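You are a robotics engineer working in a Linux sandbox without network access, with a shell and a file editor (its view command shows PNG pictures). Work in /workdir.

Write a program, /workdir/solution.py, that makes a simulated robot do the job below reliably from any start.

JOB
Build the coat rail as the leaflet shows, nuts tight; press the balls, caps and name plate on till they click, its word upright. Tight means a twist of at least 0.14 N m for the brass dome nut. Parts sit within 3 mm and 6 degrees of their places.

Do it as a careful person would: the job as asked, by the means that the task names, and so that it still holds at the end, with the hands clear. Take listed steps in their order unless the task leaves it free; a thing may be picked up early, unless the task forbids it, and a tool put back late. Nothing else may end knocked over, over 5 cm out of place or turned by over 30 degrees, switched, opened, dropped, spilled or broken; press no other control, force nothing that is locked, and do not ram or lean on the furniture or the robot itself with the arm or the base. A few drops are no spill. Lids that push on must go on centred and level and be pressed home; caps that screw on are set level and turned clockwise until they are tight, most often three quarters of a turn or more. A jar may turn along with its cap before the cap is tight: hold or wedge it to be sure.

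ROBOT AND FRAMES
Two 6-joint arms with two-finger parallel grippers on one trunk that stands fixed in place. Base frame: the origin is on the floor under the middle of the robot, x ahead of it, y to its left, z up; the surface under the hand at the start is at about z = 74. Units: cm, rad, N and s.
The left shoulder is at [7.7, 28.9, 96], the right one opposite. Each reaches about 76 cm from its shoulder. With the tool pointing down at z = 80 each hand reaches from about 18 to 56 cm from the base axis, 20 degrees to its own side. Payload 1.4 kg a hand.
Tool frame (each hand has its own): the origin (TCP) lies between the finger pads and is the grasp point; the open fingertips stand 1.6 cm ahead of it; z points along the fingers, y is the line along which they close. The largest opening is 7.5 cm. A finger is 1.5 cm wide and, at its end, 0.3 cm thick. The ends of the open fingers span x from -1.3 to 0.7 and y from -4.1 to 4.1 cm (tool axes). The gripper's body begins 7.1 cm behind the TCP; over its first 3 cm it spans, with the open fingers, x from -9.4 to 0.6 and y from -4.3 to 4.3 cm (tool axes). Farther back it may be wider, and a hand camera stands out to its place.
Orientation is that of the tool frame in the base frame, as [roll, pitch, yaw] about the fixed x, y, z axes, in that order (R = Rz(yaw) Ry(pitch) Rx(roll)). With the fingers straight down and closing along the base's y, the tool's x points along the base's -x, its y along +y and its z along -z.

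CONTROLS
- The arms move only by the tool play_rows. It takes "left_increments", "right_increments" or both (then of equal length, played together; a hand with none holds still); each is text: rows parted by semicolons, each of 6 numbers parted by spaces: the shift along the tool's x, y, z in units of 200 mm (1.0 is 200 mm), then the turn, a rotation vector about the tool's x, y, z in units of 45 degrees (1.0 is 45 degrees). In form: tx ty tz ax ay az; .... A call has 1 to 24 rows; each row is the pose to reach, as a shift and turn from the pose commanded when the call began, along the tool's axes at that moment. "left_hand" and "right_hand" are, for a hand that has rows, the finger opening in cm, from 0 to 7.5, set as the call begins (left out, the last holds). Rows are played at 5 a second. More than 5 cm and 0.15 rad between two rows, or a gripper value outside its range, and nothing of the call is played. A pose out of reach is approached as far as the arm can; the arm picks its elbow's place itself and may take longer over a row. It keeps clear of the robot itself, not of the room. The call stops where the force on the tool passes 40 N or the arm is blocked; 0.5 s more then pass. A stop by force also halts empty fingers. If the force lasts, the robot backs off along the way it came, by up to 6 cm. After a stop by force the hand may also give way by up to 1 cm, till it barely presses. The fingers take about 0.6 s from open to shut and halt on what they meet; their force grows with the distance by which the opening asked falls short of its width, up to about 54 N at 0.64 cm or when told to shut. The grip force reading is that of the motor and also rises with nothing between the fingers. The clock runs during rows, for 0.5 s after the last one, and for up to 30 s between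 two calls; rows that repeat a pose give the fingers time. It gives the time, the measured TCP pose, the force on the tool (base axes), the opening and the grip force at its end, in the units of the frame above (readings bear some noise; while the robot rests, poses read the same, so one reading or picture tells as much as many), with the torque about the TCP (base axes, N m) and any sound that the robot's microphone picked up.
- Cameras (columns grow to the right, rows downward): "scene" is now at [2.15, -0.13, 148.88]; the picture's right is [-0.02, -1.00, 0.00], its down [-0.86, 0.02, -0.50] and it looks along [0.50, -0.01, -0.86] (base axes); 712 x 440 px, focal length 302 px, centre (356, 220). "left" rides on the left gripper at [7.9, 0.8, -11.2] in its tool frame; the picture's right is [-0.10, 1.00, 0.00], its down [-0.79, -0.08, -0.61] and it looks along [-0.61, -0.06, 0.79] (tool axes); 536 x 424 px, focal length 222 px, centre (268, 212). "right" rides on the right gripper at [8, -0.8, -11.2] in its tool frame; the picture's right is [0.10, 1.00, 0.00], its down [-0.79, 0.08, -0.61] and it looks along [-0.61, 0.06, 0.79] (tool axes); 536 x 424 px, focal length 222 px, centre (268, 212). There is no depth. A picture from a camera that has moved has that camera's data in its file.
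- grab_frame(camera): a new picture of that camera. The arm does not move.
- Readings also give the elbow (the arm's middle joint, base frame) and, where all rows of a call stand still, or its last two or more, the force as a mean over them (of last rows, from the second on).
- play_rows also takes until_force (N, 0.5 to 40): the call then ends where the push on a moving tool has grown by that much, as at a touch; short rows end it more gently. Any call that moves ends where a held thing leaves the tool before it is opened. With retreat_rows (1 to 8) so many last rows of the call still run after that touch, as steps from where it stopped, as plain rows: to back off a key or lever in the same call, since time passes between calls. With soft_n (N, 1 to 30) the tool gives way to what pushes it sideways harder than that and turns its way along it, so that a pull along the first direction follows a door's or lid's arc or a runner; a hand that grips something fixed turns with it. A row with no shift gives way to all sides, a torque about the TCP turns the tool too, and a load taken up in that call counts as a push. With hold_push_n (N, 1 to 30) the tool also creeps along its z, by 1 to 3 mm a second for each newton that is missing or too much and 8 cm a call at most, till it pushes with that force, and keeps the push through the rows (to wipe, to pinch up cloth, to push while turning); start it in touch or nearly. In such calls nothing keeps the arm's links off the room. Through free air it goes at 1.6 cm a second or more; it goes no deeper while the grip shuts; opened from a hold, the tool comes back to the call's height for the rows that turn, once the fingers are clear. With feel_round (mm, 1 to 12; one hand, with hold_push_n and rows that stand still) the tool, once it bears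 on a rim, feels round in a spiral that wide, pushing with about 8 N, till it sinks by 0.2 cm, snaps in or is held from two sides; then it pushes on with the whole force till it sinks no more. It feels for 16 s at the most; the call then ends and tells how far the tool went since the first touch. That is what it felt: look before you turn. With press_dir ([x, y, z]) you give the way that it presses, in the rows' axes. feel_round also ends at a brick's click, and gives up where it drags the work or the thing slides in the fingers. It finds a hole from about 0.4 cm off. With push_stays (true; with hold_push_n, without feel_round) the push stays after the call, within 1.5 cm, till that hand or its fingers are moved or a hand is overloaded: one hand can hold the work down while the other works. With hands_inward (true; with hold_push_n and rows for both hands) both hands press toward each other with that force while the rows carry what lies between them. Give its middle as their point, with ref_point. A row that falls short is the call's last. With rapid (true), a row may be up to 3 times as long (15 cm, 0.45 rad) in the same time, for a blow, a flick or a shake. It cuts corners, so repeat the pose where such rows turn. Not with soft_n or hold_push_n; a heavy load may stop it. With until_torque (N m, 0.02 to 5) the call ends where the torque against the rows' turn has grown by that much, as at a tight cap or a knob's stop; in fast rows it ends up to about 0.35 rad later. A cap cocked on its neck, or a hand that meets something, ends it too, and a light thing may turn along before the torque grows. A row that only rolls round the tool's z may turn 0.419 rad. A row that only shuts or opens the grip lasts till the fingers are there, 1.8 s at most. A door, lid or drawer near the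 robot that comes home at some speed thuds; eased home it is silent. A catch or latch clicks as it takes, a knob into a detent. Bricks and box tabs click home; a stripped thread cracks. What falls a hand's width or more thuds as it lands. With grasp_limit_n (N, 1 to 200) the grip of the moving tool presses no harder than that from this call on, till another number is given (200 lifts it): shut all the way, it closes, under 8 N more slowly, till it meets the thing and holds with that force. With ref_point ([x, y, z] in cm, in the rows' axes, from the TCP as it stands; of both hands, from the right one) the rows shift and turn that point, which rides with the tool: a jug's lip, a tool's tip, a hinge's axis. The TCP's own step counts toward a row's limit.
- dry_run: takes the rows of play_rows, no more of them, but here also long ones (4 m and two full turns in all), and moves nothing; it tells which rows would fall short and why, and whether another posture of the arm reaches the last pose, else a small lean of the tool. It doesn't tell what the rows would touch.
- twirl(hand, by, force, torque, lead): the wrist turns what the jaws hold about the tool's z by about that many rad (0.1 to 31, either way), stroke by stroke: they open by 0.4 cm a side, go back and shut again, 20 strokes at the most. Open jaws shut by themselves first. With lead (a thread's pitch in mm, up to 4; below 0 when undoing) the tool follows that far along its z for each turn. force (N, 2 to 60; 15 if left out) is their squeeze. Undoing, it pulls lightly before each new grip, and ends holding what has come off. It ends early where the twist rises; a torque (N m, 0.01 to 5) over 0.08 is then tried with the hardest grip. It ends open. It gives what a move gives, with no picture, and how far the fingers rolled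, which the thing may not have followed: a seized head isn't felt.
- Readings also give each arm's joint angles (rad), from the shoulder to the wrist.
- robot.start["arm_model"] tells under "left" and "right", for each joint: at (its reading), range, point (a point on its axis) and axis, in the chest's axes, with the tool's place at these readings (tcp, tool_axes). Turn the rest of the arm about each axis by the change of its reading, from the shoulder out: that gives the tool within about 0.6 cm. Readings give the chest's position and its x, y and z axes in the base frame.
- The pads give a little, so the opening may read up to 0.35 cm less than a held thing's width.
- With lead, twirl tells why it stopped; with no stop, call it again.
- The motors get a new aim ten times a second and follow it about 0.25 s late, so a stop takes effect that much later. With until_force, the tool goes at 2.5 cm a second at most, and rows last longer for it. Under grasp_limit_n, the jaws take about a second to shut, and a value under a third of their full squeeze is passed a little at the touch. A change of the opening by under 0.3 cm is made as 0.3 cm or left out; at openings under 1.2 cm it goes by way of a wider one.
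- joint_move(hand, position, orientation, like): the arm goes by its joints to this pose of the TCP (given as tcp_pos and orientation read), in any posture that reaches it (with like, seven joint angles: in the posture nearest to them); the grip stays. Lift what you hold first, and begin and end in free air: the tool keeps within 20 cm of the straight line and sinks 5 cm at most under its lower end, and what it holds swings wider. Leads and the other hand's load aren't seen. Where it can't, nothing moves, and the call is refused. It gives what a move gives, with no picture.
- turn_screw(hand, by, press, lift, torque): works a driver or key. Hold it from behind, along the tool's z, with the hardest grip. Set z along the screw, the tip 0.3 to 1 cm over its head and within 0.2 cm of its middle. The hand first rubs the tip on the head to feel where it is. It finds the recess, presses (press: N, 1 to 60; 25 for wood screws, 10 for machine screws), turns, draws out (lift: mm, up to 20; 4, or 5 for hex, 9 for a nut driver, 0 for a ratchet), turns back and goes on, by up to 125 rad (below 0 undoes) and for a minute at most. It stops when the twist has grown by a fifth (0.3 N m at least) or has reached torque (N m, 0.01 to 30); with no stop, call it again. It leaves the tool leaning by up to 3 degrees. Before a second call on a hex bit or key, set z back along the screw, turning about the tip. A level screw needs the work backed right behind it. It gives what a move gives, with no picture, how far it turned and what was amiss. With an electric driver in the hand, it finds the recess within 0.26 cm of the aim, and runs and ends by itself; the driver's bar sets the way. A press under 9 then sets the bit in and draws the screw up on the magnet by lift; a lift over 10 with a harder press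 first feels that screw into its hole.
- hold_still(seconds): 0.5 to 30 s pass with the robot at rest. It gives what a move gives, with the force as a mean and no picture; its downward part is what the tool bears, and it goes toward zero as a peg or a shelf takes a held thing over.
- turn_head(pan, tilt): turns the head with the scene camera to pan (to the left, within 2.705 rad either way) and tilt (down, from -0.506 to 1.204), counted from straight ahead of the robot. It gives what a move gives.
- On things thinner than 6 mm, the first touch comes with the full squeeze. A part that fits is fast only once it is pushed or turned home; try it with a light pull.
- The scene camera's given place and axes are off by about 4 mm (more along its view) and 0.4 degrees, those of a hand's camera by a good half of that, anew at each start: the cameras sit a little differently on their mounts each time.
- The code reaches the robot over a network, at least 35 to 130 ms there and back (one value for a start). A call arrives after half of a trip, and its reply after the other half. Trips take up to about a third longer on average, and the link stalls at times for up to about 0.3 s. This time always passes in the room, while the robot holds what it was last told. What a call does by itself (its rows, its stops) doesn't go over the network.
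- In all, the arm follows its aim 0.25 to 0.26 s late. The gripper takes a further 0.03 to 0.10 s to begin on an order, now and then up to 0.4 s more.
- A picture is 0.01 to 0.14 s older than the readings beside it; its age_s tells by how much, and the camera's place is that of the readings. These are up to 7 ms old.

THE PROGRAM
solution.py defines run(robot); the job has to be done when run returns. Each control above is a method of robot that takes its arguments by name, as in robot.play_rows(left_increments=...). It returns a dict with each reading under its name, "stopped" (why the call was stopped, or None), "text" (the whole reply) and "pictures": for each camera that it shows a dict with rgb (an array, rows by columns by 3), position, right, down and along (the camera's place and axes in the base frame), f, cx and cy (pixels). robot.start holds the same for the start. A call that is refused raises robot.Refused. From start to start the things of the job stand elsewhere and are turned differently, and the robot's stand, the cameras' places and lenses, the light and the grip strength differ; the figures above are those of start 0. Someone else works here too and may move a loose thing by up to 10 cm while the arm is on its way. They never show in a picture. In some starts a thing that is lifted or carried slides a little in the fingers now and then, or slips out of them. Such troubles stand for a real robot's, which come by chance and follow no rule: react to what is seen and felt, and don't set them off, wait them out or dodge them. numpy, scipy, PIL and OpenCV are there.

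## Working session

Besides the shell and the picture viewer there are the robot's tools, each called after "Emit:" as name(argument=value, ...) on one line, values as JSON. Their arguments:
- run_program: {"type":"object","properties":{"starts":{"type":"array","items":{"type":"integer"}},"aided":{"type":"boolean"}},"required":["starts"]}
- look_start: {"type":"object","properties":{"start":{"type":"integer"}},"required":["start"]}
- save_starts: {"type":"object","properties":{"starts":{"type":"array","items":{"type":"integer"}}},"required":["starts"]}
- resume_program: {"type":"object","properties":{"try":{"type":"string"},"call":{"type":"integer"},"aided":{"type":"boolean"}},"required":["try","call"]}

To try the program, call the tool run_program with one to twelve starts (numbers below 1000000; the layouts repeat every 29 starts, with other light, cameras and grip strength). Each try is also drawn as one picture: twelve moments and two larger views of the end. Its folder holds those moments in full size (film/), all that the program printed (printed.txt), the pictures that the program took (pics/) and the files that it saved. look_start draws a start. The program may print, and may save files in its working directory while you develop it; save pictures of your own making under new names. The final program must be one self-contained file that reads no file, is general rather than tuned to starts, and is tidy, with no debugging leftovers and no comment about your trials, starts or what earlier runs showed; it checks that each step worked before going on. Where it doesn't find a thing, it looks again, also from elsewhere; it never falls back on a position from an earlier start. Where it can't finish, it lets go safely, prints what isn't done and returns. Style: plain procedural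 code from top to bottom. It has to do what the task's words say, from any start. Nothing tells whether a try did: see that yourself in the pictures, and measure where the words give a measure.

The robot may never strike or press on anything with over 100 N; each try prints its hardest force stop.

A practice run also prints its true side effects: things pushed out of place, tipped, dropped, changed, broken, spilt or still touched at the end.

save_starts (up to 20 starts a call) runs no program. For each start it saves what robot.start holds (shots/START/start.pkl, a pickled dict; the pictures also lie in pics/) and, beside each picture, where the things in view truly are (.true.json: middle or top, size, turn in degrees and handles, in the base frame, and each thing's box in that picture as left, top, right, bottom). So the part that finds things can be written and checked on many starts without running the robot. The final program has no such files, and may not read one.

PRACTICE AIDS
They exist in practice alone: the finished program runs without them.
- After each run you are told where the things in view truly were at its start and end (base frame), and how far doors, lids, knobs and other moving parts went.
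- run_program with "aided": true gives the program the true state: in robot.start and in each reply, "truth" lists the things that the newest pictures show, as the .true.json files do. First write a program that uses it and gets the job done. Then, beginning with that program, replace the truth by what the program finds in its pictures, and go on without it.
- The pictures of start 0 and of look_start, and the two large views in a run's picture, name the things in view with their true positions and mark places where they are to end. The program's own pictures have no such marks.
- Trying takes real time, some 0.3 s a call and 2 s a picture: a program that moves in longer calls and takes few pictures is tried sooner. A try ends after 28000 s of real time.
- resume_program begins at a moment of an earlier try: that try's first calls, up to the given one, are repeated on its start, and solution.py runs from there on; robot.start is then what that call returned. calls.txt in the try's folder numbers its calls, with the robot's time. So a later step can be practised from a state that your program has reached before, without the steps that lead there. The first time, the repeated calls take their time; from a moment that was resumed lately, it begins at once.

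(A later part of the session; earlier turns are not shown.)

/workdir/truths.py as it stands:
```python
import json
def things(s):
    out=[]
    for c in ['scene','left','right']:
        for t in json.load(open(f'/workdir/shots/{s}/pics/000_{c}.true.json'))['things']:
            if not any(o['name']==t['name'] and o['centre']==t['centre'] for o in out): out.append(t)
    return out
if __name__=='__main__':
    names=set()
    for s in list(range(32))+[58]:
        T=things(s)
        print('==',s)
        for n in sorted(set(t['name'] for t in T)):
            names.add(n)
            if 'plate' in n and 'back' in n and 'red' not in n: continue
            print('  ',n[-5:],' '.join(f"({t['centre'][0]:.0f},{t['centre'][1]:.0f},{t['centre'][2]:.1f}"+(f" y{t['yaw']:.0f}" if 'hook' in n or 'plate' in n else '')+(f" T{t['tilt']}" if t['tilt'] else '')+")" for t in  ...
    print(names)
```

```bash
cd /workdir/dev; cat m8_examine.py m90_plan.py
```

```text
# ------------------------------------------------- measuring a part closely

# The name plate's lettering, a sign to the millimetre.
WORD = np.pad([[".+#".index(sign) for sign in row] for row in """
.++++....++#++...+++#+..++#++++..+##+.
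+#####..+#####+..+####+.+#####++#####+
##++##+.###+##+..+####+.+####+.+##+###
##..+#+.##+.+##..+####+...##+..+#+.+##
##..+#+.##+.+##..+#+##+...##+..+##+...
##..+++.##+.+##..##++##...##+..+###+..
##......##+.+##..##++##...##+...+###+.
##......##+.+##..##.+##...##+....+###.
##..+...##+.+##..##..##...##+.....+###
##..##+.##+.+##..##..##...##+..+++.+##
##..##+.##+.+##.+######+..##+..+##..##
##..##+.##+.+##.+######+..##+..+##..##
###+##+.+##+##+.+##..##+..##+..+##+###
+#####..+#####+.+##..##+..##+...#####+
.++++.....+#+...+++..+++..+++....+##+.
""".split()], ((1, 1), (2, 2))).ravel()
WORD_SPOTS = -level_grid(pose([0, 0, -1.0]), 0.8, 2.05, 0.1).reshape(-1, 3)


def word_misses(view, t):
    """How a picture differs from the lettering for poses of the name plate; 2 in squares is no likeness."""
    pixels = project(view, apply(t, WORD_SPOTS))
    free = sample(view.free, pixels, cv2.INTER_NEAREST)[0]
    seen, wanted = (unit(free * (x - (free * x).sum(-1, keepdims=True) / max(free.sum(), 1)))
                    for x in (sample(view.colours[..., 1].copy(), pixels), -WORD))
    return seen - wanted


def fit_word(view, t, span):
    """Moves the name plate in its own plane till its lettering lies on that in a picture."""
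    x, steps = np.zeros(3), np.diag([0.04, 0.04, 0.02])

    def moved(x):
        return t @ pose(x * [1, 1, 0], rot(2, x[..., 2]))

    for yaw in (0, -0.07, 0.07):
        tries = np.r_[[x], level_grid(pose([0, 0, yaw]), span, span, 0.12).reshape(-1, 3)]
        x = tries[(word_misses(view, moved(tries)) ** 2).sum(1).argmin()]
    for _ in range(5):
        misses = word_misses(view, moved(x + np.r_[0 * steps[:1], steps, -steps]))
        slopes = (misses[1:4] - misses[4:]) / (2 * steps.sum(1, keepdims=True))
        x = x - np.linalg.solve(slopes @ slopes.T + np.eye(3), slopes @ misses[0])
    return moved(x), 1 - (misses[0] ** 2).sum() / 2


def find_word(views, t):
    """The name plate's pose near this one, by its lettering, and how well that shows in each picture."""
    ways = [[fit_word(view, t @ pose(axes=rot(2, yaw)), 0.6) for view in views] for yaw in (0, np.pi)]
    poses, quality = map(np.array, zip(*max(ways, key=lambda fits: sum(q for _, q in fits))))
    weights = ramp(quality, 0.5, 0.8) + 1e-6
    centres = apply(poses, UP)
    sights = unit(centres - [view.pose[:3, 3] for view in views])
    across = weights[:, None, None] * (1.002 * np.eye(3) - sights[:, None] * sights[..., None])
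    centre = np.linalg.solve(across.sum(0), (across @ centres[..., None]).sum(0))[:, 0]
    axes = Rotation.from_matrix(poses[:, :3, :3]).mean(weights).as_matrix()
    return pose(centre - axes[:, 2], axes), quality


def outline(part):
    return [("china" if part.kind in ("ball", "name") else material(part), SHAPES[part.kind])]


def tilted(kind, middle, axis):
    """The pose of a round part with this middle and axis; its y axis lies level."""
    axes = rot(2, np.arctan2(axis[1], axis[0])) @ rot(1, np.arctan2(np.hypot(*axis[:2]), axis[2]))
    return pose(middle - axes @ MIDDLE[kind], axes)


def directions(n):
    """Evenly spread unit vectors, from straight up to straight down."""
    z, around = np.linspace(1, -1, n), np.arange(n) * 2.39996
    return np.c_[np.sqrt(1 - z * z) * np.cos(around), np.sqrt(1 - z * z) * np.sin(around), z]


def find_hole(views, middle):
    """How plainly a ball shows its hole, and the direction from there to its top."""
    axes = directions(900)
    poses = np.array([tilted("ball", middle, axis) for axis in axes])
    total, weight = 0, 0.3
    for view in views:
        inner, outer = (sample(view.colours[..., 1].copy(), project(view, apply(poses, lathe(ring, n=8))))
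                        for ring in ([(0.06, 0), (0.16, 0)], [(0.5, 0)]))
        facing = ramp(axes @ unit(middle - view.pose[:3, 3]), 0.25, 0.5)
        facing *= sample(view.free, project(view, poses[:, :3, 3]), cv2.INTER_NEAREST)
        total += facing * (1 - inner.mean(1) / (np.sort(outer)[:, 1] + 0.01))
        weight += facing
    return (total / weight).max(), axes[(total / weight).argmax()]


def locate_round(views, part, t):
    kind = part.kind
    upright, quality = fit(views, outline(part), t, [0.3, 0.3, 0.3, 1e-4, 1e-4, 1e-4])
    middle = apply(upright, MIDDLE[kind])
    plain, axis = find_hole(views, middle) if kind == "ball" else (0, None)
    tries = []
    for axis in [axis] if plain > 0.2 else directions(22):
        swing = 0.05 if plain > 0.2 else 0.3
        tries.append(fit(views, outline(part), tilted(kind, middle, axis), [0.2, 0.2, 0.2, swing, swing, swing], (4, 2.5, 2.5)))
    t, best = max(tries, key=lambda pair: pair[1].mean())
    D.info = plain, quality.mean(), best.mean(), np.degrees(np.arccos(t[2, 2]))
    if plain <= 0.2 and (t[2, 2] > np.cos(0.2) or best.mean() < 1.08 * quality.mean()):
        return upright, quality
    return tilted(kind, apply(t, MIDDLE[kind]), t[:3, 2]), best


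def locate(views, part):
    """A part's pose in pictures from a hand, and how well it fits each."""
    kind, middle = part.kind, apply(part.pose, MIDDLE[part.kind])
    name = outline(part)[0][0]
    sights = [(view, likeness_map(view, name)) for view in views]
    if kind in ROUND:
        return locate_round(views, part, match(sights, kind, tilted(kind, middle, UP), 1.25, 1.75)[1])
    tries = [match(sights, kind, pose(middle, rot(2, yaw)) @ shifted(part.pose, -middle), 1.25, 0.75) for yaw in (0, -0.15, 0.15)]
    if max(score for score, _ in tries) < 0.6:
        tries.append(search(sights, kind, project(views[0], middle), 2.5))
    t = max(tries, key=lambda pair: pair[0])[1]
    lean = 1e-4 if kind == "name" else 0.04
    t, quality = fit(views, outline(part), t, [0.4, 0.4, 0.4, lean, lean, 0.12], (8, 5, 3, 2.5))
    D.info = [round(score, 2) for score, _ in tries]
    return find_word(views, t) if kind == "name" else (t, quality)


# ------------------------------------------------------------------- grips

# In the tool frame: where the pads meet a part, the fingers' corners, and spheres
# at the gripper's body and camera, which are the first to touch a floor.
PAD = np.array([-0.1, 0, 1.05])
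TIPS = np.array([[0.7, 0, 1.6], [-0.9, 0, 1.6], [-1.3, 0, 1.2]])
BULK = np.array([[-9.4, 4.3, -5.5, 0.5], [-9.4, -4.3, -5.5, 0.5], [8.4, 0, -11.6, 2.4]])
# The turns about its own axis that leave a part as it is, clockwise.
TURNS = {"plate": pose(axes=rot(2, [0, np.pi])), "hook": pose()[None], "name": pose()[None],
         **{kind: pose(axes=rot(2, -np.radians(np.arange(0, 360, 10)))) for kind in ROUND}}


def tip_height(t):
    return apply(t, TIPS)[..., 2].min(-1)


def level_grip(t, floor):
    """Whether the fingers close level and the rest of the hand stays above a floor."""
    return ((apply(t, BULK[:, :3])[..., 2] - BULK[:, 3]).min(-1) > floor) & (np.abs(t[..., 2, 1]) < 0.2)


def grips_on(kind, contact, width, yaws, pitches, low=0.2, cost=0.0, final=True):
    """Grips round a point of a part, with the fingers at least low above whatever side it rests on."""
    yaw, pitch = (np.radians(angles).ravel() for angles in np.meshgrid(yaws, pitches))
    t = pose(contact, pointing(yaw, pitch)) @ pose(-PAD)
    for rest in RESTS[kind]:
        lying = resting(kind, rest, np.zeros(3)) @ t
        rise = np.maximum(low - tip_height(lying), 0)
        t = shifted(t, np.outer(rise * level_grip(lying, -rise), rest[2]))
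    grips = np.recarray(len(t), [("pose", float, (4, 4)), ("width", float), ("cost", float), ("final", bool)])
    grips.pose, grips.width, grips.cost = t, width, cost + 0.5 * np.minimum(np.abs(pitch - 0.2), 1)
    grips.final = final & level_grip(t, 0)
    return grips


def all_grips():
    steep, all_round = np.arange(-30, 51, 10), np.arange(-170, 181, 10)
    grips = {
        "plate": [grips_on("plate", [x, 0, 0.2], 3.36, [0], steep, low, abs(x) + cost)
                  for x in (0, -1, 1) for low, cost in ((-0.25, 0), (-0.03, 2.5))],
        "hook": [grips_on("hook", [-1.9, 0, 0.2], 1.8, [0, 180], steep, -0.03),
                 grips_on("hook", HOOK_TIP - [0, 0, 0.2], 1.2, np.arange(0, 360, 22.5), np.arange(-30, 141, 10), 0.1, 1, False)],
        "nut": [grips_on("nut", [0, 0, 0.65], 2.14, [0], all_round)],
        "ball": [grips_on("ball", [0, 0, 0.85], 2.2, [0], all_round, 0.25)],
        "cap": [grips_on("cap", [0, 0, 0.5], 2.05, [0], all_round)],
        "name": [grips_on("name", [0, 0, 0.5], 5.54, [0, 180], all_round),
                 grips_on("name", [0, 0, 0.5], 2.6, [90, 270], steep)]}
    return {kind: np.concatenate(sets).view(np.recarray) for kind, sets in grips.items()}


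GRIPS = all_grips()


def hand_room(tools, opening, boxes, heights=(0.3,), stride=1):
    """How clear the hand is at these heights above tool poses, with a margin round its bulk."""
    balls = hand_balls(opening)[::-stride]
    balls[:, 3] += 0.5 * ramp(balls[:, 2], -1, -10)
    return np.concatenate([clearance(shifted(tools[i:i + 400, None], np.outer(heights, UP)), balls, boxes, 0.6).min(1)
                           for i in range(0, len(tools), 400)])


def effort(hand, tools, widths, boxes, possible=True, rough=False):
    """How awkward it is to grip at these tool poses; infinite where it cannot be done."""
    cost = np.where(np.broadcast_to(possible, tools.shape[:-2]), 0.0, np.inf)
    for height in (0, 2.5):
        which = np.isfinite(cost)
        room = reach_room(hand, shifted(tools[which], height * UP))
        cost[which] += np.where(room > 0.04, 0.7 * ramp(room, 0.4, 0), np.inf)
    for width in np.unique(widths):
        which = np.isfinite(cost) & (widths == width)
        if which.any():
            loose = hand_room(tools[which], width + 1.6, boxes, stride=3 if rough else 1)
            tight = loose if rough else hand_room(tools[which], width + 0.8, boxes, (0.3, 1.2, 2.4))
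            cost[which] += np.where(tight > 0.12, 2 * ramp(loose, 0.25, -0.2), np.inf)
    return cost


def over(floor, tools):
    """Tool poses raised as far as their fingers would reach below a floor, and by how much."""
    rise = np.maximum(floor - tip_height(tools), 0)
    return shifted(tools, rise[..., None] * UP), rise


def free_strokes(cost):
    """For each turn of a hand about a nut, how many more steps it can go clockwise."""
    return np.cumprod([np.roll(np.isfinite(cost), -i, -1) for i in range(1, 19)], 0).sum(0)


def seat_effort(hand, kind, seat, grips, boxes):
    """The tool poses and costs of fitting a part, for each grip and each turn of the part."""
    tools = over(seat[2, 3], (seat @ TURNS[kind])[None] @ grips.pose[:, None])[0]
    cost = effort(hand, tools, grips.width[:, None], boxes, grips.final[:, None])
    if kind == "nut":
        strokes = free_strokes(cost)
        cost += np.where(strokes >= 4, 14 / np.maximum(strokes, 1), np.inf)
    return tools, cost


def put_effort(hand, places, grips, boxes, rough=False):
    """The tool poses and costs of putting a part on the table, and how far it is left to drop."""
    tools, drop = over(TABLE, places[..., None, :, :] @ grips.pose)
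    cost = effort(hand, tools, grips.width, boxes, (drop < 0.33) & level_grip(tools, TABLE), rough)
    return tools, cost + 3 * drop, drop


def free_spots(kind, boxes):
    """Well spread places on the table that have room for a part, and how crowded they are."""
    size = np.linalg.norm((np.concatenate(SHAPES[kind]) - MIDDLE[kind])[:, :2], axis=1).max()
    spots = level_grid(pose([44, 0, TABLE]), 21, 66, 1.5).reshape(-1, 3)
    distance = np.hypot(spots[:, 0] - 6, np.abs(spots[:, 1]) - 30)
    spots = spots[on_table(spots, size + 3) & (distance < 56)]
    room = clearance(pose(spots + 0.3 * UP), np.zeros((1, 4)), boxes[1:], size + 6) - size
    liking, chosen = room - 0.03 * np.abs(spots[:, 1]) - 0.05 * spots[:, 0] + W.rng.random(len(room)) * W.whim, []
    liking[room < 1.5] = -np.inf
    while np.isfinite(liking.max()) and len(chosen) < 30:
        chosen.append(liking.argmax())
        spacing = 5 if abs(spots[chosen[-1], 1]) < 15 else 9
        liking[np.linalg.norm(spots - spots[chosen[-1]], axis=1) < spacing] = -np.inf
    return spots[chosen], ramp(room[chosen], 6, 1)


def staging(part, to_seat, boxes):
    """Ways of putting a part down to take it anew, till it is in a grip that suits its seat.

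    Returns the poses on the table, the cost from each on, and the cost from each hand and grip on."""
    kind, grips = part.kind, GRIPS[part.kind]
    overturned = part.pose[2, 2] < 0.4 and kind not in ("plate", "hook")
    rests, leans = (np.array(RESTS[kind]), np.array([0, 0.22, -0.22])) if overturned else (np.eye(3)[None], np.zeros(1))
    axes = rot(2, np.radians(np.arange(0, 360, 30))) @ rot(1, leans)[:, None] @ rests[:, None, None]
    spots, crowding = free_spots(kind, boxes)
    places = resting(kind, axes, spots[:, None, None, None])
    # The axes are hand, spot, rest, lean, yaw and grip.
    put, drop = map(np.array, zip(*[put_effort(hand, places, grips, boxes, True)[1:] for hand in SIDE]))
    take = np.where(drop < 0.06, put + grips.cost, np.inf)[:, :, :, :1]
    to_put = np.full(to_seat.shape, np.inf)
    for _ in range(4):
        onward = np.where(rests[:, 2:, 2] > 0.9, np.minimum(to_seat, to_put)[:, None], to_put[:, None])
        rest_of_way = (take + onward[:, None, :, None, None]).min((0, 5))
        if kind in ROUND:
            standing = np.abs(rests[:, 2, 2]) > 0.9
            rest_of_way[:, standing] = rest_of_way[:, standing].min(-1, keepdims=True)
        rest_of_way = rest_of_way + 2.5 + crowding[:, None, None, None] + 3 * np.abs(leans)[:, None]
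        to_put = (put + rest_of_way[..., None]).min((1, 2, 3, 4))
    return places.reshape(-1, 4, 4), rest_of_way.ravel(), to_put


def stands_level(part):
    """Whether a part is upright on something flat, and so fit to go straight to its seat."""
    middle = apply(part.pose, MIDDLE[part.kind])
    return (part.pose[2, 2] > 0.995 and abs(part.pose[2, 3] - floor_under(part.kind, middle)) < 0.45
            and (part.kind == "plate" or not within(middle, W.rack, np.add(RACK, 0.8))))


def plan(part, seat, hands):
    """The best way to take a part with one of these hands; with no seat it is only to be put aside.

    The plan's places are None if the part can go straight to its seat."""
    kind, grips, boxes = part.kind, GRIPS[part.kind], obstacles(part)
    lowest = apply(part.pose, np.concatenate(SHAPES[kind]))[:, 2].min()
    sunk = np.clip(floor_under(kind, apply(part.pose, MIDDLE[kind])) - lowest, 0, 0.3) * UP
    poses = part.pose @ TURNS[kind]
    tools = shifted(poses, sunk)[:, None] @ grips.pose
    near = boxes + (boxes_of(SHAPES[kind], shifted(part.pose, sunk), 0.9) if kind == "hook" else [])
    take = np.array([effort(hand, tools, grips.width, near, level_grip(tools, TABLE) & (hand in hands)) for hand in SIDE])
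    take += grips.cost + 4 * np.abs(tools[..., 2, 1]) + W.rng.random(take.shape) * W.whim
    if not np.isfinite(take).any():
        return None
    to_seat, total = np.zeros((2, len(grips))), np.full(take.shape, np.inf)
    if seat is not None:
        to_seat = np.array([seat_effort(hand, kind, seat, grips, boxes)[1].min(1) for hand in SIDE])
        total = take + to_seat[:, None] if stands_level(part) else total
    places = onward = None
    if not total.min() < take.min() + to_seat.min() + 2.5:
        *ways, to_put = staging(part, to_seat, boxes)
        if (take + to_put[:, None]).min() < total.min():
            total, (places, onward) = take + to_put[:, None], ways
    if not np.isfinite(total.min()):
        return None
    hand, turned, grip = np.unravel_index(total.argmin(), total.shape)
    width = grips.width[grip]
    roomy = hand_room(tools[turned, grip][None], width + 1.6, near, (0.3, 1.2, 2.4))[0] > 0.15
    return SimpleNamespace(hand=list(SIDE)[hand], pose=poses[turned], grip=grips[grip:grip + 1].copy(), cost=total.min(),
                           opening=width + (1.5 if roomy else 0.85), places=places, onward=onward)
```

```bash
cd /workdir/dev; cat m91_handle.py m92_seat.py m93_run.py d_head.py y5.py
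```

```text
# ------------------------------------------------- taking and putting down

def middle_of(part):
    return apply(part.pose, MIDDLE[part.kind])


def without(parts, part):
    return [one for one in parts if one is not part]


def nearest_hand(point):
    return min(SIDE, key=lambda hand: np.linalg.norm(point - arm_base(hand)))


def sweep(kind, colour):
    """Looks for a part with the hands' cameras, from the table's front edge on."""
    for spot in level_grid(W.table @ pose([-13, -4, 0]), 20, 63, 18).reshape(-1, 3):
        hand = nearest_hand(spot)
        try:
            travel(hand, viewpoints(hand, spot + 5 * UP, 1, 4.0)[0], 4.0)
        except Trouble:
            continue
        view = prepare(grab(hand))
        found = [part for part in find_all(view, kind, colour, 0)
                 if part.score > 0.5 and np.linalg.norm(middle_of(part) - spot) < 22]
        if found:
            return found[:1]
    return []


def look_for(kind, colour):
    """The loose parts of a kind, looked for from the head and then from nearer by."""
    W.parts = find_parts(look_from_head())
    found = [part for part in W.parts if (part.kind, part.colour) == (kind, colour)]
    if not found:
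        found = sweep(kind, colour)
        W.parts += found
    if not found:
        W.mirages = []
        raise Trouble("no loose %s is to be seen" % kind)
    return found


def examine(part, hand):
    """Measures a part and its near neighbours with a hand's camera."""
    D.tag = "examine"
    views = look_round(hand, middle_of(part), 3, 4.0)
    t, quality = locate(views, part)
    note("examine", hand, material(part), middle_of(part), "->", apply(t, MIDDLE[part.kind]), "tilt %.0f yaw %.0f" % (np.degrees(np.arccos(min(t[2, 2], 1))), np.degrees(yaw_of(t))), quality); truth(t, part.kind)
    if np.median(quality) < (0.5 if part.kind == "name" else 0.15):
        W.mirages.append(part)
        raise Trouble("a %s is not where it was seen" % part.kind)
    part.pose = t
    for neighbour in without(W.parts, part):
        if neighbour.kind in ROUND and np.linalg.norm(middle_of(neighbour) - middle_of(part)) < 7:
            t, quality = locate(views, neighbour)
            if np.median(quality) > 0.2:
                neighbour.pose = t


def as_seen(view, models, t):
    """A known pose as one more picture shows it: the first joint's backlash shifts it sideways."""
    across = rot(2, view.q[0])
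    t, quality = fit([view], models, t, [0.04, 0.15, 0.04, 1e-4, 1e-4, 0.003], (5, 3, 2.5), across, 0)
    return t, quality[0]


def holds():
    """Whether the part that was taken is still between the fingers."""
    return W.held is not None and gap(W.held.hand) > W.held.gap - 0.3


def look_at_held():
    """Takes a picture and measures how the held part sits in the fingers."""
    part = W.held
    view = prepare(grab(part.hand))
    across = rot(2, yaw_of(view.tool @ pose(axes=rot(2, np.pi / 2))) + np.pi / 2)
    spread = [0.06, 0.04, 0.2, 0.01, 0.015 if part.kind in ROUND else 0.04, 1e-4 if part.kind in ROUND else 0.015]
    t, quality = fit([view], outline(part), view.tool @ part.taken, spread, (7, 4, 2.5), across, 0)
    note("   held", across.T @ (t - view.tool @ part.taken)[:3, 3], across.T @ turn_of(t[:3, :3] @ (view.tool @ part.taken)[:3, :3].T), quality, gap(part.hand))
    if not holds() or quality[0] < 0.12:
        raise Trouble("the %s has slipped" % part.kind)
    part.in_hand = inverse(view.tool) @ t
    view.free &= 1 - paint(view, SHAPES[part.kind], t, 3)
    return view


def lift(hand, by, opening=None):
    """Moves a hand straight up, as far as it reaches."""
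    path = line(aimed(hand), shifted(aimed(hand), by * UP), 0.9)
    path = path[np.cumprod(joint_room(motors_for(hand, path)) > 0) > 0]
    return len(path) > 0 and play(hand, path, opening, free=False)


def let_go(hand, opening):
    """Opens the fingers and lifts them off the part, which stays where it is."""
    part, W.held = W.held, None
    if part:
        part.pose = tool(hand) @ part.in_hand
        W.parts.append(part)
    play(hand, [tool(hand)], free=False)
    play(hand, [aimed(hand)], opening, free=False)
    lift(hand, 3)


def pick(part, way):
    hand, grip, width = way.hand, way.grip.pose[0], way.grip.width[0]
    travel(hand, shifted(way.pose @ grip, 2.3 * UP), way.opening)
    D.tag = "over"
    t, quality = as_seen(prepare(grab(hand)), outline(part), way.pose)
    note("   over", (t - way.pose)[:3, 3], quality)
    if quality < 0.12:
        raise Trouble("a %s has moved" % part.kind)
    target = t @ grip
    before = force(hand)
    if not play(hand, line(aimed(hand), shifted(target, 0.3 * UP), 0.7)) or force(hand)[2] > before[2] + 9:
        raise Trouble("the fingers met something")
    play(hand, [target])
    settle(hand, target, 0.1, PAD, 3)
    note("   down", apply(tool(hand), PAD) - apply(target, PAD), force(hand) - before)
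    play(hand, [aimed(hand)] * 2, 0, free=False)
    part.hand, part.gap, part.opening = hand, gap(hand), way.opening
    # The fingers draw the part to the middle between them.
    grip = inverse(t) @ tool(hand)
    part.taken = part.in_hand = inverse(grip @ pose([0, (inverse(grip) @ way.grip.pose[0])[1, 3], 0]))
    note("   shut", gap(hand), width)
    if not -0.6 < gap(hand) - width < 0.3:
        let_go(hand, way.opening)
        raise Trouble("the fingers missed a %s" % part.kind)
    W.held, W.parts = part, without(W.parts, part)
    part.grip, part.sightings = way.grip, []
    lift(hand, 3.5)
    D.tag = "lifted"
    look_at_held()


def height_over(place):
    return (tool(W.held.hand) @ W.held.in_hand)[2, 3] - place[2, 3]


def lower(place, least, push):
    """Lowers the held part step by step till it meets this force, or is sent to that height over a place."""
    hand = W.held.hand
    start, free = aimed(hand), [force(hand)[2]]
    for down in np.arange(0.2, height_over(place) - least + 0.1, 0.2):
        play(hand, [shifted(start, -down * UP)], free=False)
        note("   lower", down, (tool(hand) @ W.held.in_hand - place)[:3, 3], force(hand))
        if force(hand)[2] > min(np.median(free), 1) + push:
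            break
        free.append(force(hand)[2])
    return height_over(place)


def put_down(places, onward):
    """Puts the held part on the table in the best of these poses."""
    part, hand = W.held, W.held.hand
    part.grip.pose = inverse(part.in_hand)
    tools, cost, drop = put_effort(hand, places, part.grip, obstacles())
    best = np.argmin(cost[:, 0] + onward)
    if not np.isfinite(cost[best, 0] + onward[best]):
        raise Trouble("there is no room to put a %s down" % part.kind)
    target = tools[best, 0]
    note("   put", places[best, :3, 3], "tilt %.0f" % np.degrees(np.arccos(min(places[best, 2, 2], 1))), cost[best, 0], onward[best], drop[best, 0])
    travel(hand, shifted(target, 2 * UP))
    before = force(hand)
    play(hand, line(aimed(hand), shifted(target, 0.4 * UP), 0.7))
    lower(target @ part.in_hand, -0.4, 4)
    note("   landed", (tool(hand) - target)[:3, 3], force(hand) - before)
    if not holds():
        raise Trouble("the %s has slipped" % part.kind)
    let_go(hand, part.grip.width[0] + 1.4)
    part.pose = places[best]


def fetch(part, seat):
    """Takes a part, by way of the table if need be, till it is held fit for its seat."""
    hand = nearest_hand(seat[:3, 3])
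    if np.linalg.norm((middle_of(part) - arm_base(hand))[:2]) > 62:
        hand = nearest_hand(middle_of(part))
    for _ in range(7):
        examine(part, hand)
        way = plan(part, seat, SIDE)
        if way is not None and way.hand != hand:
            hand = way.hand
            examine(part, hand)
            way = plan(part, seat, [hand])
        if way is None:
            raise Trouble("a %s cannot be gripped" % part.kind)
        note("plan", way.hand, "direct" if way.places is None else "staged", way.cost, way.opening, desc(way.pose @ way.grip.pose[0]), way.grip.width)
        pick(part, way)
        if way.places is None:
            return
        put_down(way.places, way.onward)
        way = plan(part, seat, SIDE)
        hand = way.hand if way else hand
    raise Trouble("a %s cannot be turned upright" % part.kind)


# ---------------------------------------------------------------- the seats

# Where on its station each kind of part sits (x, z), and how far it goes down over its stud, pin or clip.
SEATS = {"plate": (0.5, 0, 1.5), "hook": (STUD_X, 0.4, 1.1), "nut": (STUD_X, 0.83, 0.67),
         "ball": (0, 0, 0.75), "cap": (SCREW_X, 0, 0.5), "name": (SCREW_X, 0, 0.4)}


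def fitted(kind, index):
    return next((part for part in W.fitted if (part.kind, part.index) == (kind, index)), None)


def on_rail(kind, index):
    """A seat's pose in the rail's frame."""
    if kind == "ball":
        return fitted("hook", index).on_rail @ pose(HOOK_TIP)
    return pose([SEATS[kind][0], {"cap": SCREWS, "name": [0]}.get(kind, STATIONS)[index], SEATS[kind][1]])


def landmarks(y, span):
    """The bare steel and the nuts and caps near a place along the rail."""
    steel = []
    for piece in STEEL:
        at, level = piece.mean(0), 0
        for part in W.fitted:
            if part.kind != "ball" and abs(part.on_rail[1, 3] - at[1]) < 1:
                level = max(level, {"plate": 0.4, "hook": 0.83}.get(part.kind, 9))
        if abs(at[1] - y) < span and piece[:, 2].max() > level + 0.2:
            steel.append(np.c_[piece[:, :2], np.maximum(piece[:, 2], level), piece[:, 2] > level])
    parts = [(part.kind, [apply(on_rail(part.kind, part.index), SHAPES[part.kind][0])]) for part in W.fitted
             if part.kind in ("nut", "cap") and abs(part.on_rail[1, 3] - y) < span]
    return parts + ([("steel", steel)] if steel else [])


def look_at_rail(hand, local, opening=None):
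    """Pictures of a place on the rail, freed of the first joint's backlash, and the rail's pose in them."""
    views = []
    for t in viewpoints(hand, apply(W.rail @ local, 0.7 * UP), 3, opening):
        travel(hand, t, opening)
        views.append(look_at_held() if W.held else prepare(grab(hand)))
    t, quality = fit(views, landmarks(local[1, 3], 13), W.rail, [0.25, 0.25, 0.15, 0.002, 0.002, 0.003], (7, 4, 3, 2.5))
    note("   rail", (inverse(W.rail) @ t)[:3, 3], yaw_of(t) - yaw_of(W.rail), quality, np.array([v.swivel for v in views]) * 1e3)
    if np.median(quality) < 0.1:
        raise Trouble("the rail cannot be made out")
    for view in views:
        view.pose = pose(arm_base(hand), rot(2, view.swivel)) @ shifted(view.pose, -arm_base(hand))
    return views, t


def find_seat(index):
    """Measures the held part's seat.  Returns what marks it, the pose of that, and the seat's pose on it."""
    part, hand, kind = W.held, W.held.hand, W.held.kind
    local = on_rail(kind, index)
    D.tag = "side"
    views, frame = look_at_rail(hand, local)
    models = landmarks(local[1, 3], 13)
    if kind == "ball":
        models = [("hook", SHAPES["hook"][1:])]
        frame = fit(views, models, frame @ fitted("hook", index).on_rail, [0.1, 0.1, 0.1, 0.01, 0.01, 0.03], (4, 2.5), slack=5e-4)[0]
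        tip = [("hook", [np.c_[SHAPES["hook"][-1], SHAPES["hook"][-1][:, 2] > 5.5]]), ("hook", [np.c_[HOOK_PIN, HOOK_PIN[:, 2] > 6.1]])]
        tip, quality = fit(views, tip, frame, [0.06, 0.06, 0.06, 1e-4, 1e-4, 1e-4], (3, 2.5), slack=5e-4)
        note("   tip", apply(inverse(W.rail), apply(frame, HOOK_TIP)), (tip - frame)[:3, 3], quality)
        local = inverse(frame) @ pose(apply(tip, HOOK_TIP))
    part.grip.pose = inverse(part.in_hand)
    cost = seat_effort(hand, kind, frame @ local, part.grip, obstacles())[1][0]
    if not np.isfinite(cost.min()):
        raise Trouble("the %s is not held fit for its seat" % kind)
    return models, frame, local @ TURNS[kind][cost.argmin()]


def hover(models, frame, local):
    """Brings the held part down to just over its seat by sight.  Returns the seat as the hand sees it."""
    part, hand, kind = W.held, W.held.hand, W.held.kind
    points = {"plate": [[-1.2, 0, 0], [1.2, 0, 0]], "hook": [[-2.4, 0, 0], [0, 0, 0]]}.get(kind, [[0, 0, 0]])
    seat, least = frame @ local, SEATS[kind][2] + 0.3
    travel(hand, shifted(seat, (least + 1.6) * UP) @ inverse(part.in_hand))
    D.tag = "hover"
    for tries, rise in enumerate([1, 0.6, 0.3, 0] + [0.8, 0.5, 0.25, 0] * 2):
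        play(hand, [shifted(seat, (least + rise) * UP) @ inverse(part.in_hand)])
        seen, quality = as_seen(look_at_held(), models, frame)
        seat = seen @ local
        miss = apply(tool(hand) @ part.in_hand, points) - apply(seat, points)
        note("   hover", miss.ravel(), (seen - frame)[:3, 3], quality, desc(tool(hand)))
        if rise == 0 and np.linalg.norm(miss[:, :2], axis=1).max() < 0.07 + 0.007 * tries:
            break
    return seat


def feel_in(push, width=4):
    """Feels round with the held part till it sinks, then pushes it on.  Returns whether it clicked."""
    hand = W.held.hand
    play(hand, [aimed(hand)] * 3, free=False, hold_push_n=push, feel_round=width, press_dir=list(-W.aim[hand][2, :3]))
    W.aim[hand] = read_pose(hand)
    return "click" in W.reply["text"]


def status(what, seat):
    hand = W.held.hand
    note("   " + what, (tool(hand) @ W.held.in_hand - seat)[:3, 3], "F", force(hand), "T", np.array(W.reply[hand + "_torque"]), "gap", gap(hand))


def slide_on(seat):
    """Lowers a plate or a hook over its stud and pin.  Returns whether it went all the way."""
    if lower(seat, -0.25, 6) > 0.3:
        feel_in(8)
        status("felt", seat)
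    return height_over(seat) < 0.3


def is_fast():
    """Whether the held part resists a light pull."""
    hand = W.held.hand
    start = tool(hand)
    play(hand, [start], free=False)
    play(hand, line(start, shifted(start, 0.7 * UP), 0.25), free=False)
    note("   pull", (tool(hand) - start)[:3, 3], force(hand))
    fast = tool(hand)[2, 3] < start[2, 3] + 0.35
    if fast:
        play(hand, [start], free=False)
    return fast


def press_on(seat):
    """Presses a ball, a cap or the name plate home.  Returns whether it clicked."""
    lower(seat, -0.3, 4)
    D.tag = "touch"; look_at_held()
    clicked = feel_in(30)
    status("felt", seat)
    D.tag = "pressed"; look_at_held()
    return is_fast() or clicked


def about(t, centre, angles):
    """A pose turned clockwise about an upright axis."""
    return pose(centre, rot(2, -np.asarray(angles))) @ shifted(t, -centre)


def screw_on(seat):
    """Starts a nut on its stud and turns it down, stroke by stroke.  Returns whether it got tight."""
    part, hand = W.held, W.held.hand
    cost = effort(hand, seat @ TURNS["nut"] @ inverse(part.in_hand), part.grip.width, obstacles())
    span = max(free_strokes(cost)[0], 4) * np.radians(10)
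    lower(seat, -0.1, 5)
    start, centre = tool(hand), (tool(hand) @ part.in_hand)[:3, 3]
    angles = np.linspace(0, span, int(span / 0.13) + 2)
    play(hand, about(aimed(hand), centre, angles[1:]), free=False)
    status("started %.2f" % span, seat)
    if not is_fast():
        return False
    angles, turned, stops = np.linspace(0, span, int(span / 0.26) + 2), span, 0
    while turned < 75:
        stroke = about(shifted(start, -min(turned / 63, 0.55) * UP), centre, angles)
        play(hand, np.r_[[aimed(hand)], stroke[::-1][angles[::-1] < part_turned(start, hand) - 0.05], stroke[:1]], 3.2, free=False, rapid=True)
        if stops:
            play(hand, stroke[:1], 0, free=False)
            free = play(hand, about(stroke[0], centre, np.arange(0.06, min(span, 0.9), 0.06)), free=False, until_torque=0.2)
        else:
            free = play(hand, np.r_[stroke[[0, 0]], stroke], 0, free=False, rapid=True, until_torque=0.14)
        status("stroke %.1f %.2f %s" % (turned, part_turned(start, hand), free), seat)
        turned += part_turned(start, hand)
        if not holds():
            raise Trouble("a nut has come off")
        stops = 0 if free else stops + 1
        if stops >= 3:
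            return True
    raise Trouble("a nut does not get tight")


def part_turned(start, hand):
    """How far a hand is turned clockwise from a pose."""
    return (0.5 - turn_of(tool(hand)[:3, :3] @ start[:3, :3].T)[2]) % (2 * np.pi) - 0.5


def check(part, index):
    """Looks whether a part sits in its place, and counts it as fitted."""
    local = on_rail(part.kind, index)
    D.tag = "check"
    views, frame = look_at_rail(part.hand, local, 4.0)
    spin = 1e-4 if part.kind in ROUND else 0.05
    t, quality = fit(views, outline(part), frame @ local, [0.3, 0.3, 0.3, 0.03, 0.03, spin], (7, 4, 2.5), slack=5e-4)
    off = inverse(frame @ local) @ t
    note("check", part.kind, index, off[:3, 3], turn_of(off[:3, :3]), quality); truth(t, part.kind)
    if np.median(quality) < 0.12 or np.abs(off[:3, 3]).max() > 0.3 or np.abs(turn_of(off[:3, :3])).max() > 0.09:
        raise Trouble("the %s does not sit in its place" % part.kind)
    part.index, part.pose, part.on_rail = index, W.rail @ local @ off, local @ off
    W.parts = without(W.parts, part)
    W.fitted.append(part)


# ------------------------------------------------------------------ the job

def recover():
    """Frees the hand after a mishap; what it still holds goes on the table."""
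    hand = W.working
    if hand is None:
        return
    if not holds():
        W.held = None
    lift(hand, 3)
    if W.held:
        part = W.held
        spots, crowding = free_spots(part.kind, obstacles())
        rests = rot(2, np.radians(np.arange(0, 360, 15)))[:, None] @ np.array(RESTS[part.kind])
        places = resting(part.kind, rests, spots[:, None, None])
        put_down(places.reshape(-1, 4, 4), (crowding[:, None, None] - places[..., 2, 2]).ravel())


def fit_part(kind, colour, index):
    seat = W.rail @ on_rail(kind, index)
    found = look_for(kind, colour)
    part = min(found, key=lambda one: np.linalg.norm(middle_of(one) - seat[:3, 3]) + 60 * W.whim * W.rng.random())
    fetch(part, seat)
    marks = find_seat(index)
    for _ in range(3):
        seat = hover(*marks)
        checkpoint("hover %s %d" % (kind, index))
        if {"plate": slide_on, "hook": slide_on, "nut": screw_on}.get(kind, press_on)(seat):
            break
        lift(part.hand, 2.5)
    else:
        raise Trouble("the %s does not go on" % kind)
    let_go(part.hand, part.grip.width[0] + 1.2)
    check(part, index)


import pickle, time, os, sys, traceback
np.set_printoptions(precision=3, suppress=True, linewidth=200)
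D = SimpleNamespace(calls=0, log=None, views=[], t0=time.time())


def note(*a):
    if D.log is None:
        D.log = open("log.txt", "a") if "/runs/" in os.getcwd() else sys.stdout
    clock = W.reply["clock"] if hasattr(W, "reply") else 0
    print("[%d %.0f]" % (D.calls, clock), *[("%.3f" % x if isinstance(x, float) else x) for x in a], file=D.log, flush=True)


class _Proxy:
    def __init__(self, robot):
        self._r, self.start, self.Refused = robot, robot.start, robot.Refused

    def __getattr__(self, name):
        f = getattr(self._r, name)

        def call(**k):
            r = f(**k)
            D.calls += 1
            ex = [l for l in r["text"].split("\n") if not l.startswith(("clock", "left_", "right_", "chest", "head pan", "left joints allow", "right joints allow", "taken", "hardest press", "stops so far"))]
            if ex and name != "grab_frame":
                note("   >>", name, {a: b for a, b in k.items() if "increments" not in a}, ex)
            if r.get("truth"):
                D.truth = r["truth"]
            return r
        return call


_grab = grab


def grab(camera):
    v = _grab(camera)
    v.n = len(D.views)
    v.tag = getattr(D, "tag", "")
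    v.truth = getattr(D, "truth", None)
    D.views.append({k: x for k, x in vars(v).items() if k != "rgb"})
    v.errors = D.views[-1]["errors"] = dict(W.errors)
    return v


def desc(t):
    return 'yaw %.0f pitch %.0f' % (np.degrees(np.arctan2(-t[0, 1], t[1, 1])), np.degrees(np.arctan2(-t[2, 0], -t[2, 2])))


def truth(t, kind):
    c = apply(t, MIDDLE[kind])
    T = [a for a in getattr(D, "truth", None) or [] if dict(plate="back", name="name").get(kind, kind) in a["name"]]
    if T:
        a = min(T, key=lambda a: np.linalg.norm(a["centre"] - c))
        note("      truth", a["centre"], "err", (c - a["centre"]).round(2), "yaw", a["yaw"], "tilt", a["tilt"])


def checkpoint(name):
    os.makedirs("ck", exist_ok=True)
    state = {k: x for k, x in vars(W).items() if k not in ("robot", "reply")}
    state["reply"] = {k: x for k, x in W.reply.items() if k != "pictures"}
    pickle.dump(state, open("ck/%d.pkl" % D.calls, "wb"))
    note("CHECKPOINT", name, "call", D.calls, "cpu %.0f real %.0f" % (time.process_time(), time.time() - D.t0))


def restore(robot, run, call):
    near = max(c for c in (int(f[:-4]) for f in os.listdir("/workdir/runs/%s/ck" % run)) if c <= call)
    W.rng, W.whim, W.mirages = np.random.default_rng(0), 0.0, []
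    vars(W).update(pickle.load(open("/workdir/runs/%s/ck/%d.pkl" % (run, near), "rb")))
    W.robot = robot
    if "left_tcp_pos" in robot.start:
        was, W.reply = W.reply, robot.start
        for hand in SIDE:
            if near != call or np.abs(np.subtract(was[hand + "_tcp_pos"], W.reply[hand + "_tcp_pos"])).max() > 0.4:
                W.aim[hand] = read_pose(hand)
    D.calls = call


def harness(robot, main):
    try:
        main(_Proxy(robot))
    except Exception:
        note(traceback.format_exc())
        print("CRASH", traceback.format_exc()[-300:])
    finally:
        pickle.dump(D.views, open("views.pkl", "wb"))
        note("END cpu %.0f real %.0f" % (time.process_time(), time.time() - D.t0))


def load_views(run, which=None):
    import glob
    meta = pickle.load(open("/workdir/runs/%s/views.pkl" % run, "rb"))
    files = [f for f in sorted(glob.glob("/workdir/runs/%s/pics/*.png" % run), key=lambda f: int(os.path.basename(f).split("_")[0])) if not os.path.basename(f).startswith("000")]
    files = files[len(files) - len(meta):]
    out = []
    for i, (m, f) in enumerate(zip(meta, files)):
        if which is None or i in which:
            v = SimpleNamespace(**m)
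            v.rgb, v.file = cv2.imread(f)[:, :, ::-1].copy(), f
            out.append(v)
    return out


def load_state(run, call=None):
    W.rng, W.whim, W.mirages = np.random.default_rng(0), 0.0, []
    calls = sorted(int(f[:-4]) for f in os.listdir("/workdir/runs/%s/ck" % run))
    vars(W).update(pickle.load(open("/workdir/runs/%s/ck/%d.pkl" % (run, calls[0] if call is None else calls[call] if call < 0 else call), "rb")))

def main(robot):
    start = int(os.getcwd().split("start")[-1])
    begin(robot)
    calibrate()
    checkpoint("calibrated")
    colours = read_leaflet(look_from_head())
    note(colours)
    a = [("plate", 0), ("hook", 0), ("nut", 0), ("ball", 0)]
    b = [("cap", 0), ("name", 0), ("cap", 1)]
    for kind, index in (a + b[:1] if start in (1, 2, 4) else b + a[:2]):
        for attempt in range(2):
            W.whim = 0.4 * attempt
            try:
                fit_part(kind, colours[index] if kind == "plate" else None, index)
                break
            except Trouble as e:
                note("TROUBLE", e)
                recover()
        checkpoint("done %s %d" % (kind, index))
    park()

def run(robot):
    harness(robot, main)
```

```bash
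cd /workdir; cat dev/y6.py; ls runs; ls runs/027_start*/ | head -30; head -40 runs/027_start*/log.txt | cut -c1-220; cat dev/dv.py | head -80; cat dev/sv.py
```

```text
def main(robot):
    begin(robot)
    aim = dict(W.aim)
    load_state("025_start3", 459)
    W.reply, W.aim, W.working = robot.start, aim, None
    for hand in SIDE:
        play(hand, joint_path(hand, np.array([motors(hand), motors_for(hand, parking(hand))]), 4.5, 0.14))
    h = "left"
    q0 = np.array([0.418, 1.2, 0.575, 0.771, -0.324, -0.502])
    for d in ([0]*6, [0]*6, [0,0,0,0,.324,0], [0,0,0,0,0,.5], [0,0,0,0,.324,.5], [0,0,0,0,.6,0], [0,0,0,0,0,-.6], [0,-.1,.2,-.1,0,0], [0,-.2,.4,-.2,0,0], [0,-.3,0,0,0,0], [0,0,0,-.4,0,0], [0,-.1,0,.4,0,0], [.3,0,0,0,0,0], [-.3,-.1,0,0,0,0]):
        q = q0 + d
        P = joint_path(h, np.array([backward(h, W.aim[h]), q]), 2, .1)
        aim = forward(h, q)
        ok = play(h, np.r_[P, P[-1:]], 4.0)
        ok2 = play(h, P[-1:])
        note(d, ok, ok2, motors(h) - q, (read_pose(h) - aim)[:3, 3], force(h))

def run(robot):
    harness(robot, main)
002_start1
004_start0
005_start0
005_start29
005_start58
005_start87
006_start0
006_start29
006_start58
006_start87
007_start0
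008_start0
008_start10
008_start2
008_start9
009_start0
010_start0
011_start0
012_start0
013_start0
014_start0
015_start0
016_start0
017_start0
018_start0
019_start0
020_start0
021_start0
021_start15
021_start22
021_start24
021_start5
021_start9
022_start0
023_start0
023_start1
023_start2
023_start3
023_start4
023_start5
023_start6
023_start7
023_start8
023_start9
024_start1
024_start3
025_start0
025_start1
025_start2
025_start3
025_start4
025_start5
026_start3
027_start3
calls.txt
film
film.png
log.txt
pics
printed.txt
solution.py
views.pkl
[5 16] [0, 0, 0, 0, 0, 0] True True [ 0.001  0.012 -0.012  0.018  0.002 -0.001] [-0.242 -0.1   -0.445] [-2.8 -0.3 -0.1]
[7 18] [0, 0, 0, 0, 0, 0] True True [-0.001  0.014 -0.025  0.02   0.     0.   ] [-0.032 -0.08  -0.145] [1.9 0.4 0. ]
[9 21] [0, 0, 0, 0, 0.324, 0] True True [ 0.    -0.005  0.004  0.     0.002 -0.   ] [-0.014 -0.044  0.173] [ 0.4 -0.3  0.6]
[11 24] [0, 0, 0, 0, 0, 0.5] True True [-0.     0.002 -0.005  0.006  0.002  0.003] [-0.036 -0.041 -0.016] [ 2.3  1.  -0.5]
[13 27] [0, 0, 0, 0, 0.324, 0.5] True True [-0.001  0.031 -0.039  0.042 -0.001  0.001] [-0.417 -0.249 -0.862] [ 3.5  1.6 -0.8]
[15 30] [0, 0, 0, 0, 0.6, 0] True True [ 0.001  0.001 -0.002  0.004 -0.001 -0.   ] [-0.063  0.029 -0.046] [2.7 1.4 0.7]
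[17 34] [0, 0, 0, 0, 0, -0.6] True True [ 0.    -0.006  0.01  -0.006  0.006  0.005] [ 0.013 -0.092  0.053] [-0.3 -0.8  0.2]
[19 37] [0, -0.1, 0.2, -0.1, 0, 0] True True [ 0.001  0.007 -0.014  0.006  0.    -0.007] [0.085 0.102 0.017] [-1.3 -0.5  0. ]
[21 40] [0, -0.2, 0.4, -0.2, 0, 0] True True [-0.    -0.005  0.006 -0.007 -0.001  0.001] [0.048 0.012 0.143] [ 1.   0.1 -0.5]
[23 44] [0, -0.3, 0, 0, 0, 0] True True [ 0.001  0.022 -0.038  0.031  0.003  0.001] [-0.059 -0.013 -0.325] [3.3 1.9 1. ]
[25 47] [0, 0, 0, -0.4, 0, 0] True True [-0.001 -0.012  0.022 -0.028 -0.003  0.003] [0.139 0.075 0.332] [-5.3 -3.  -0.9]
[27 51] [0, -0.1, 0, 0.4, 0, 0] True True [-0.    -0.015  0.032 -0.018  0.002  0.001] [-0.089 -0.073 -0.106] [ 2.6  1.  -0.3]
[29 55] [0.3, 0, 0, 0, 0, 0] True True [-0.002 -0.006  0.009 -0.005 -0.004  0.001] [ 0.004 -0.04   0.065] [ 0.4  0.5 -0.6]
[31 61] [-0.3, -0.1, 0, 0, 0, 0] True True [ 0.002  0.015 -0.025  0.019  0.004  0.001] [-0.051  0.048 -0.222] [3.3 0.1 0.6]
[31 61] END cpu 1 real 44
from lib import *
def rect(v,T,ax,ay,rx,ry,sc=30,gam=.6,off=(0,0,0),grid=1):
    """picture redrawn on a plane of frame T; ax -> columns, ay -> rows (vectors in T)"""
    a,b=np.meshgrid(np.arange(rx[0],rx[1],1/sc),np.arange(ry[0],ry[1],1/sc))
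    P=apply(T,(a[...,None]*np.array(ax,float)+b[...,None]*np.array(ay,float)+off).reshape(-1,3)).reshape(a.shape+(3,))
    im=(255*(sample(v.rgb,project(v,P),cv2.INTER_CUBIC)/255.)**gam).astype('u1').copy()
    o=im.copy()
    if grid:
      for x in np.arange(np.ceil(rx[0]),rx[1],grid):
        c=int(round((x-rx[0])*sc)); cv2.line(o,(c,0),(c,im.shape[0]),(255,0,0) if x==0 else (0,255,255),1)
        cv2.putText(im,'%g'%x,(c+1,10),0,.33,(255,0,0),1)
      for y in np.arange(np.ceil(ry[0]),ry[1],grid):
        c=int(round((y-ry[0])*sc)); cv2.line(o,(0,c),(im.shape[1],c),(255,0,0) if y==0 else (0,255,255),1)
        cv2.putText(im,'%g'%y,(1,c-1),0,.33,(255,0,0),1)
    return cv2.addWeighted(im,.75,o,.25,0)
def save(name,ims,cols):
    H=max(i.shape[0] for i in ims); Wd=max(i.shape[1] for i in ims); rows=(len(ims)+cols-1)//cols
    M=np.zeros((rows*H,cols*Wd,3),'u1')
    for k,i in enumerate(ims): M[k//cols*H:k//cols*H+i.shape[0],k%cols*Wd:k%cols*Wd+i.shape[1]]=i if i.ndim==3 else i[...,None]
    cv2.imwrite('/workdir/v/%s.png'%name,M[:,:,::-1])
def sview(pic):
    v=SimpleNamespace(camera='scene',rgb=pic['rgb'],f=pic['f'],centre=np.array([pic['cx'],pic['cy']])-.5)
    v.given=v.pose=pose(pic['position'],Rotation.from_matrix(np.c_[pic['right'],pic['down'],pic['along']]).as_matrix()); return v
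from importlib.machinery import SourceFileLoader
things=SourceFileLoader('t','/workdir/truths.py').load_module().things
def old_views(run):
    out=[]
    for e in pickle.load(open('/workdir/runs/%s/log.pkl'%run,'rb')):
        v=sview(e['pic']); v.camera=e['cam']; v.tag=e.get('tag')
        if v.camera!='scene':
            W.reply=e['read']; v.q=motors(v.camera); v.gap=gap(v.camera); v.tool=true_pose(v.camera,v.q); v.pose=v.tool@mount(v.camera)
        out.append(v)
    return out
def crop(v,c,half=2.2,n=200,gam=.8,grid=0):
    d=unit(np.array(c)-v.pose[:3,3]); r=unit(np.cross(d,UP)); dn=np.cross(d,r)
    return rect(v,pose(c,np.c_[r,dn,d]),[1,0,0],[0,1,0],(-half,half),(-half,half),sc=n/2/half,gam=gam,grid=grid)
COL=dict(plate=(255,255,255),hook=(255,0,255),nut=(255,0,0),ball=(0,0,255),cap=(0,255,0),name=(255,128,0))
def draw(v,parts,sc=3,box=None,fix=True):
    im=cv2.resize(v.rgb,None,fx=sc,fy=sc,interpolation=cv2.INTER_CUBIC); allp=[]
    L=[(SHAPES[p.kind],p.pose,COL[p.kind],'%.2f'%getattr(p,'score',0)) for p in parts]
    if fix: L+=[([slab(*JIG,-2.4,-1.8)],W.rail,(0,255,255),''),([slab(*RACK,-.6,0)],W.rack,(0,255,255),''),([slab(*BOARD,-.9,0)],W.board,(0,255,255),''),([SHEET],W.leaflet,(0,255,255),'')]
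    for sh,t,c,txt in L:
        px=contour(v,sh,t,1)[1]
        for p in px: cv2.circle(im,tuple(np.round((p+.5)*sc-.5).astype(int)),0,c,1)
        if len(px):
            cv2.putText(im,txt,tuple((px.max(0)*sc).astype(int)),0,.35,c,1); allp.append(px)
    allp=np.concatenate(allp); lo=np.maximum(allp.min(0)-12,0)*sc; hi=(allp.max(0)+12)*sc
    return im[int(lo[1]):int(hi[1]),int(lo[0]):int(hi[0])]
def load21(s):
    run='021_start%s'%s; load_state(run,999); V=load_views(run)
    for v in V:
        if v.camera=='scene': v.pose=head_pose(v,W.head_error)
        else: v.tool=true_pose(v.camera,v.q); v.pose=v.tool@mount(v.camera)
    return V
def views_between(run,a,b):
    V=load_views(run); return [v for v in V if a<int(os.path.basename(v.file).split('_')[0])<=b]
def over_img(v,models,t,sc=2,box=(0,20,536,300)):
    im=cv2.resize((255*(v.rgb/255.)**.75).astype('u1'),None,fx=sc,fy=sc,interpolation=cv2.INTER_CUBIC)
    for m,sh in models:
        for p in contour(v,sh,t,1.5)[1]: cv2.circle(im,tuple(np.round((p+.5)*sc-.5).astype(int)),0,(0,255,255),1)
    return im[int(box[1]*sc):int(box[3]*sc),int(box[0]*sc):int(box[2]*sc)]
"""sv.py run tagfilter scale cols [crop x0,y0,x1,y1] : montage of a run's pictures"""
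from dv import *
run=sys.argv[1]; sel=sys.argv[2].split(','); sc=float(sys.argv[3]); cols=int(sys.argv[4])
box=[int(a) for a in sys.argv[5].split(',')] if len(sys.argv)>5 else None
ims=[]
for v in load_views(run):
    if sel==['all'] or v.tag in sel or str(v.n) in sel:
        im=v.rgb if box is None else v.rgb[box[1]:box[3],box[0]:box[2]]
        im=cv2.resize((255*(im/255.)**.75).astype('u1'),None,fx=sc,fy=sc,interpolation=cv2.INTER_CUBIC if sc>1 else cv2.INTER_AREA)
        cv2.putText(im,'%d %s'%(v.n,v.tag),(3,14),0,.5,(255,255,0),1); ims.append(im)
save('a',ims,cols)
```

```bash
cd /workdir/dev; export OMP_NUM_THREADS=1 OPENBLAS_NUM_THREADS=1; cat t23.py; ls ../runs/025_start3/pics | head -5; cat ../runs/025_start3/pics/$(ls ../runs/025_start3/pics | grep json | sed -n 10p)
```

```text
from dv import *
import json
for run in ('025_start3','025_start1'):
    V=[v for v in load_views(run) if v.camera=='left']; R=[]
    for v in V:
        j=json.load(open(v.file[:-4]+'.json'))
        G=pose(j['position'],np.c_[j['right'],j['down'],j['along']]); T=forward('left',v.q)
        R.append(np.r_[(inverse(T)@G)[:3,3],turn_of((inverse(T)@G)[:3,:3]),j.get('age_s',0)])
    R=np.array(R); print(run,np.median(R,0),R.std(0),np.abs(R-np.median(R,0)).max(0)); print(j)
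000_left.json
000_left.png
000_right.json
000_right.png
000_scene.json
{"position": [36.11, 37.93, 96.93], "right": [-0.6085, 0.7708, -0.1886], "down": [0.4728, 0.5431, 0.6939], "along": [0.6373, 0.333, -0.695], "f": 222.2, "cx": 268.0, "cy": 212.0, "age_s": 0.089}
```

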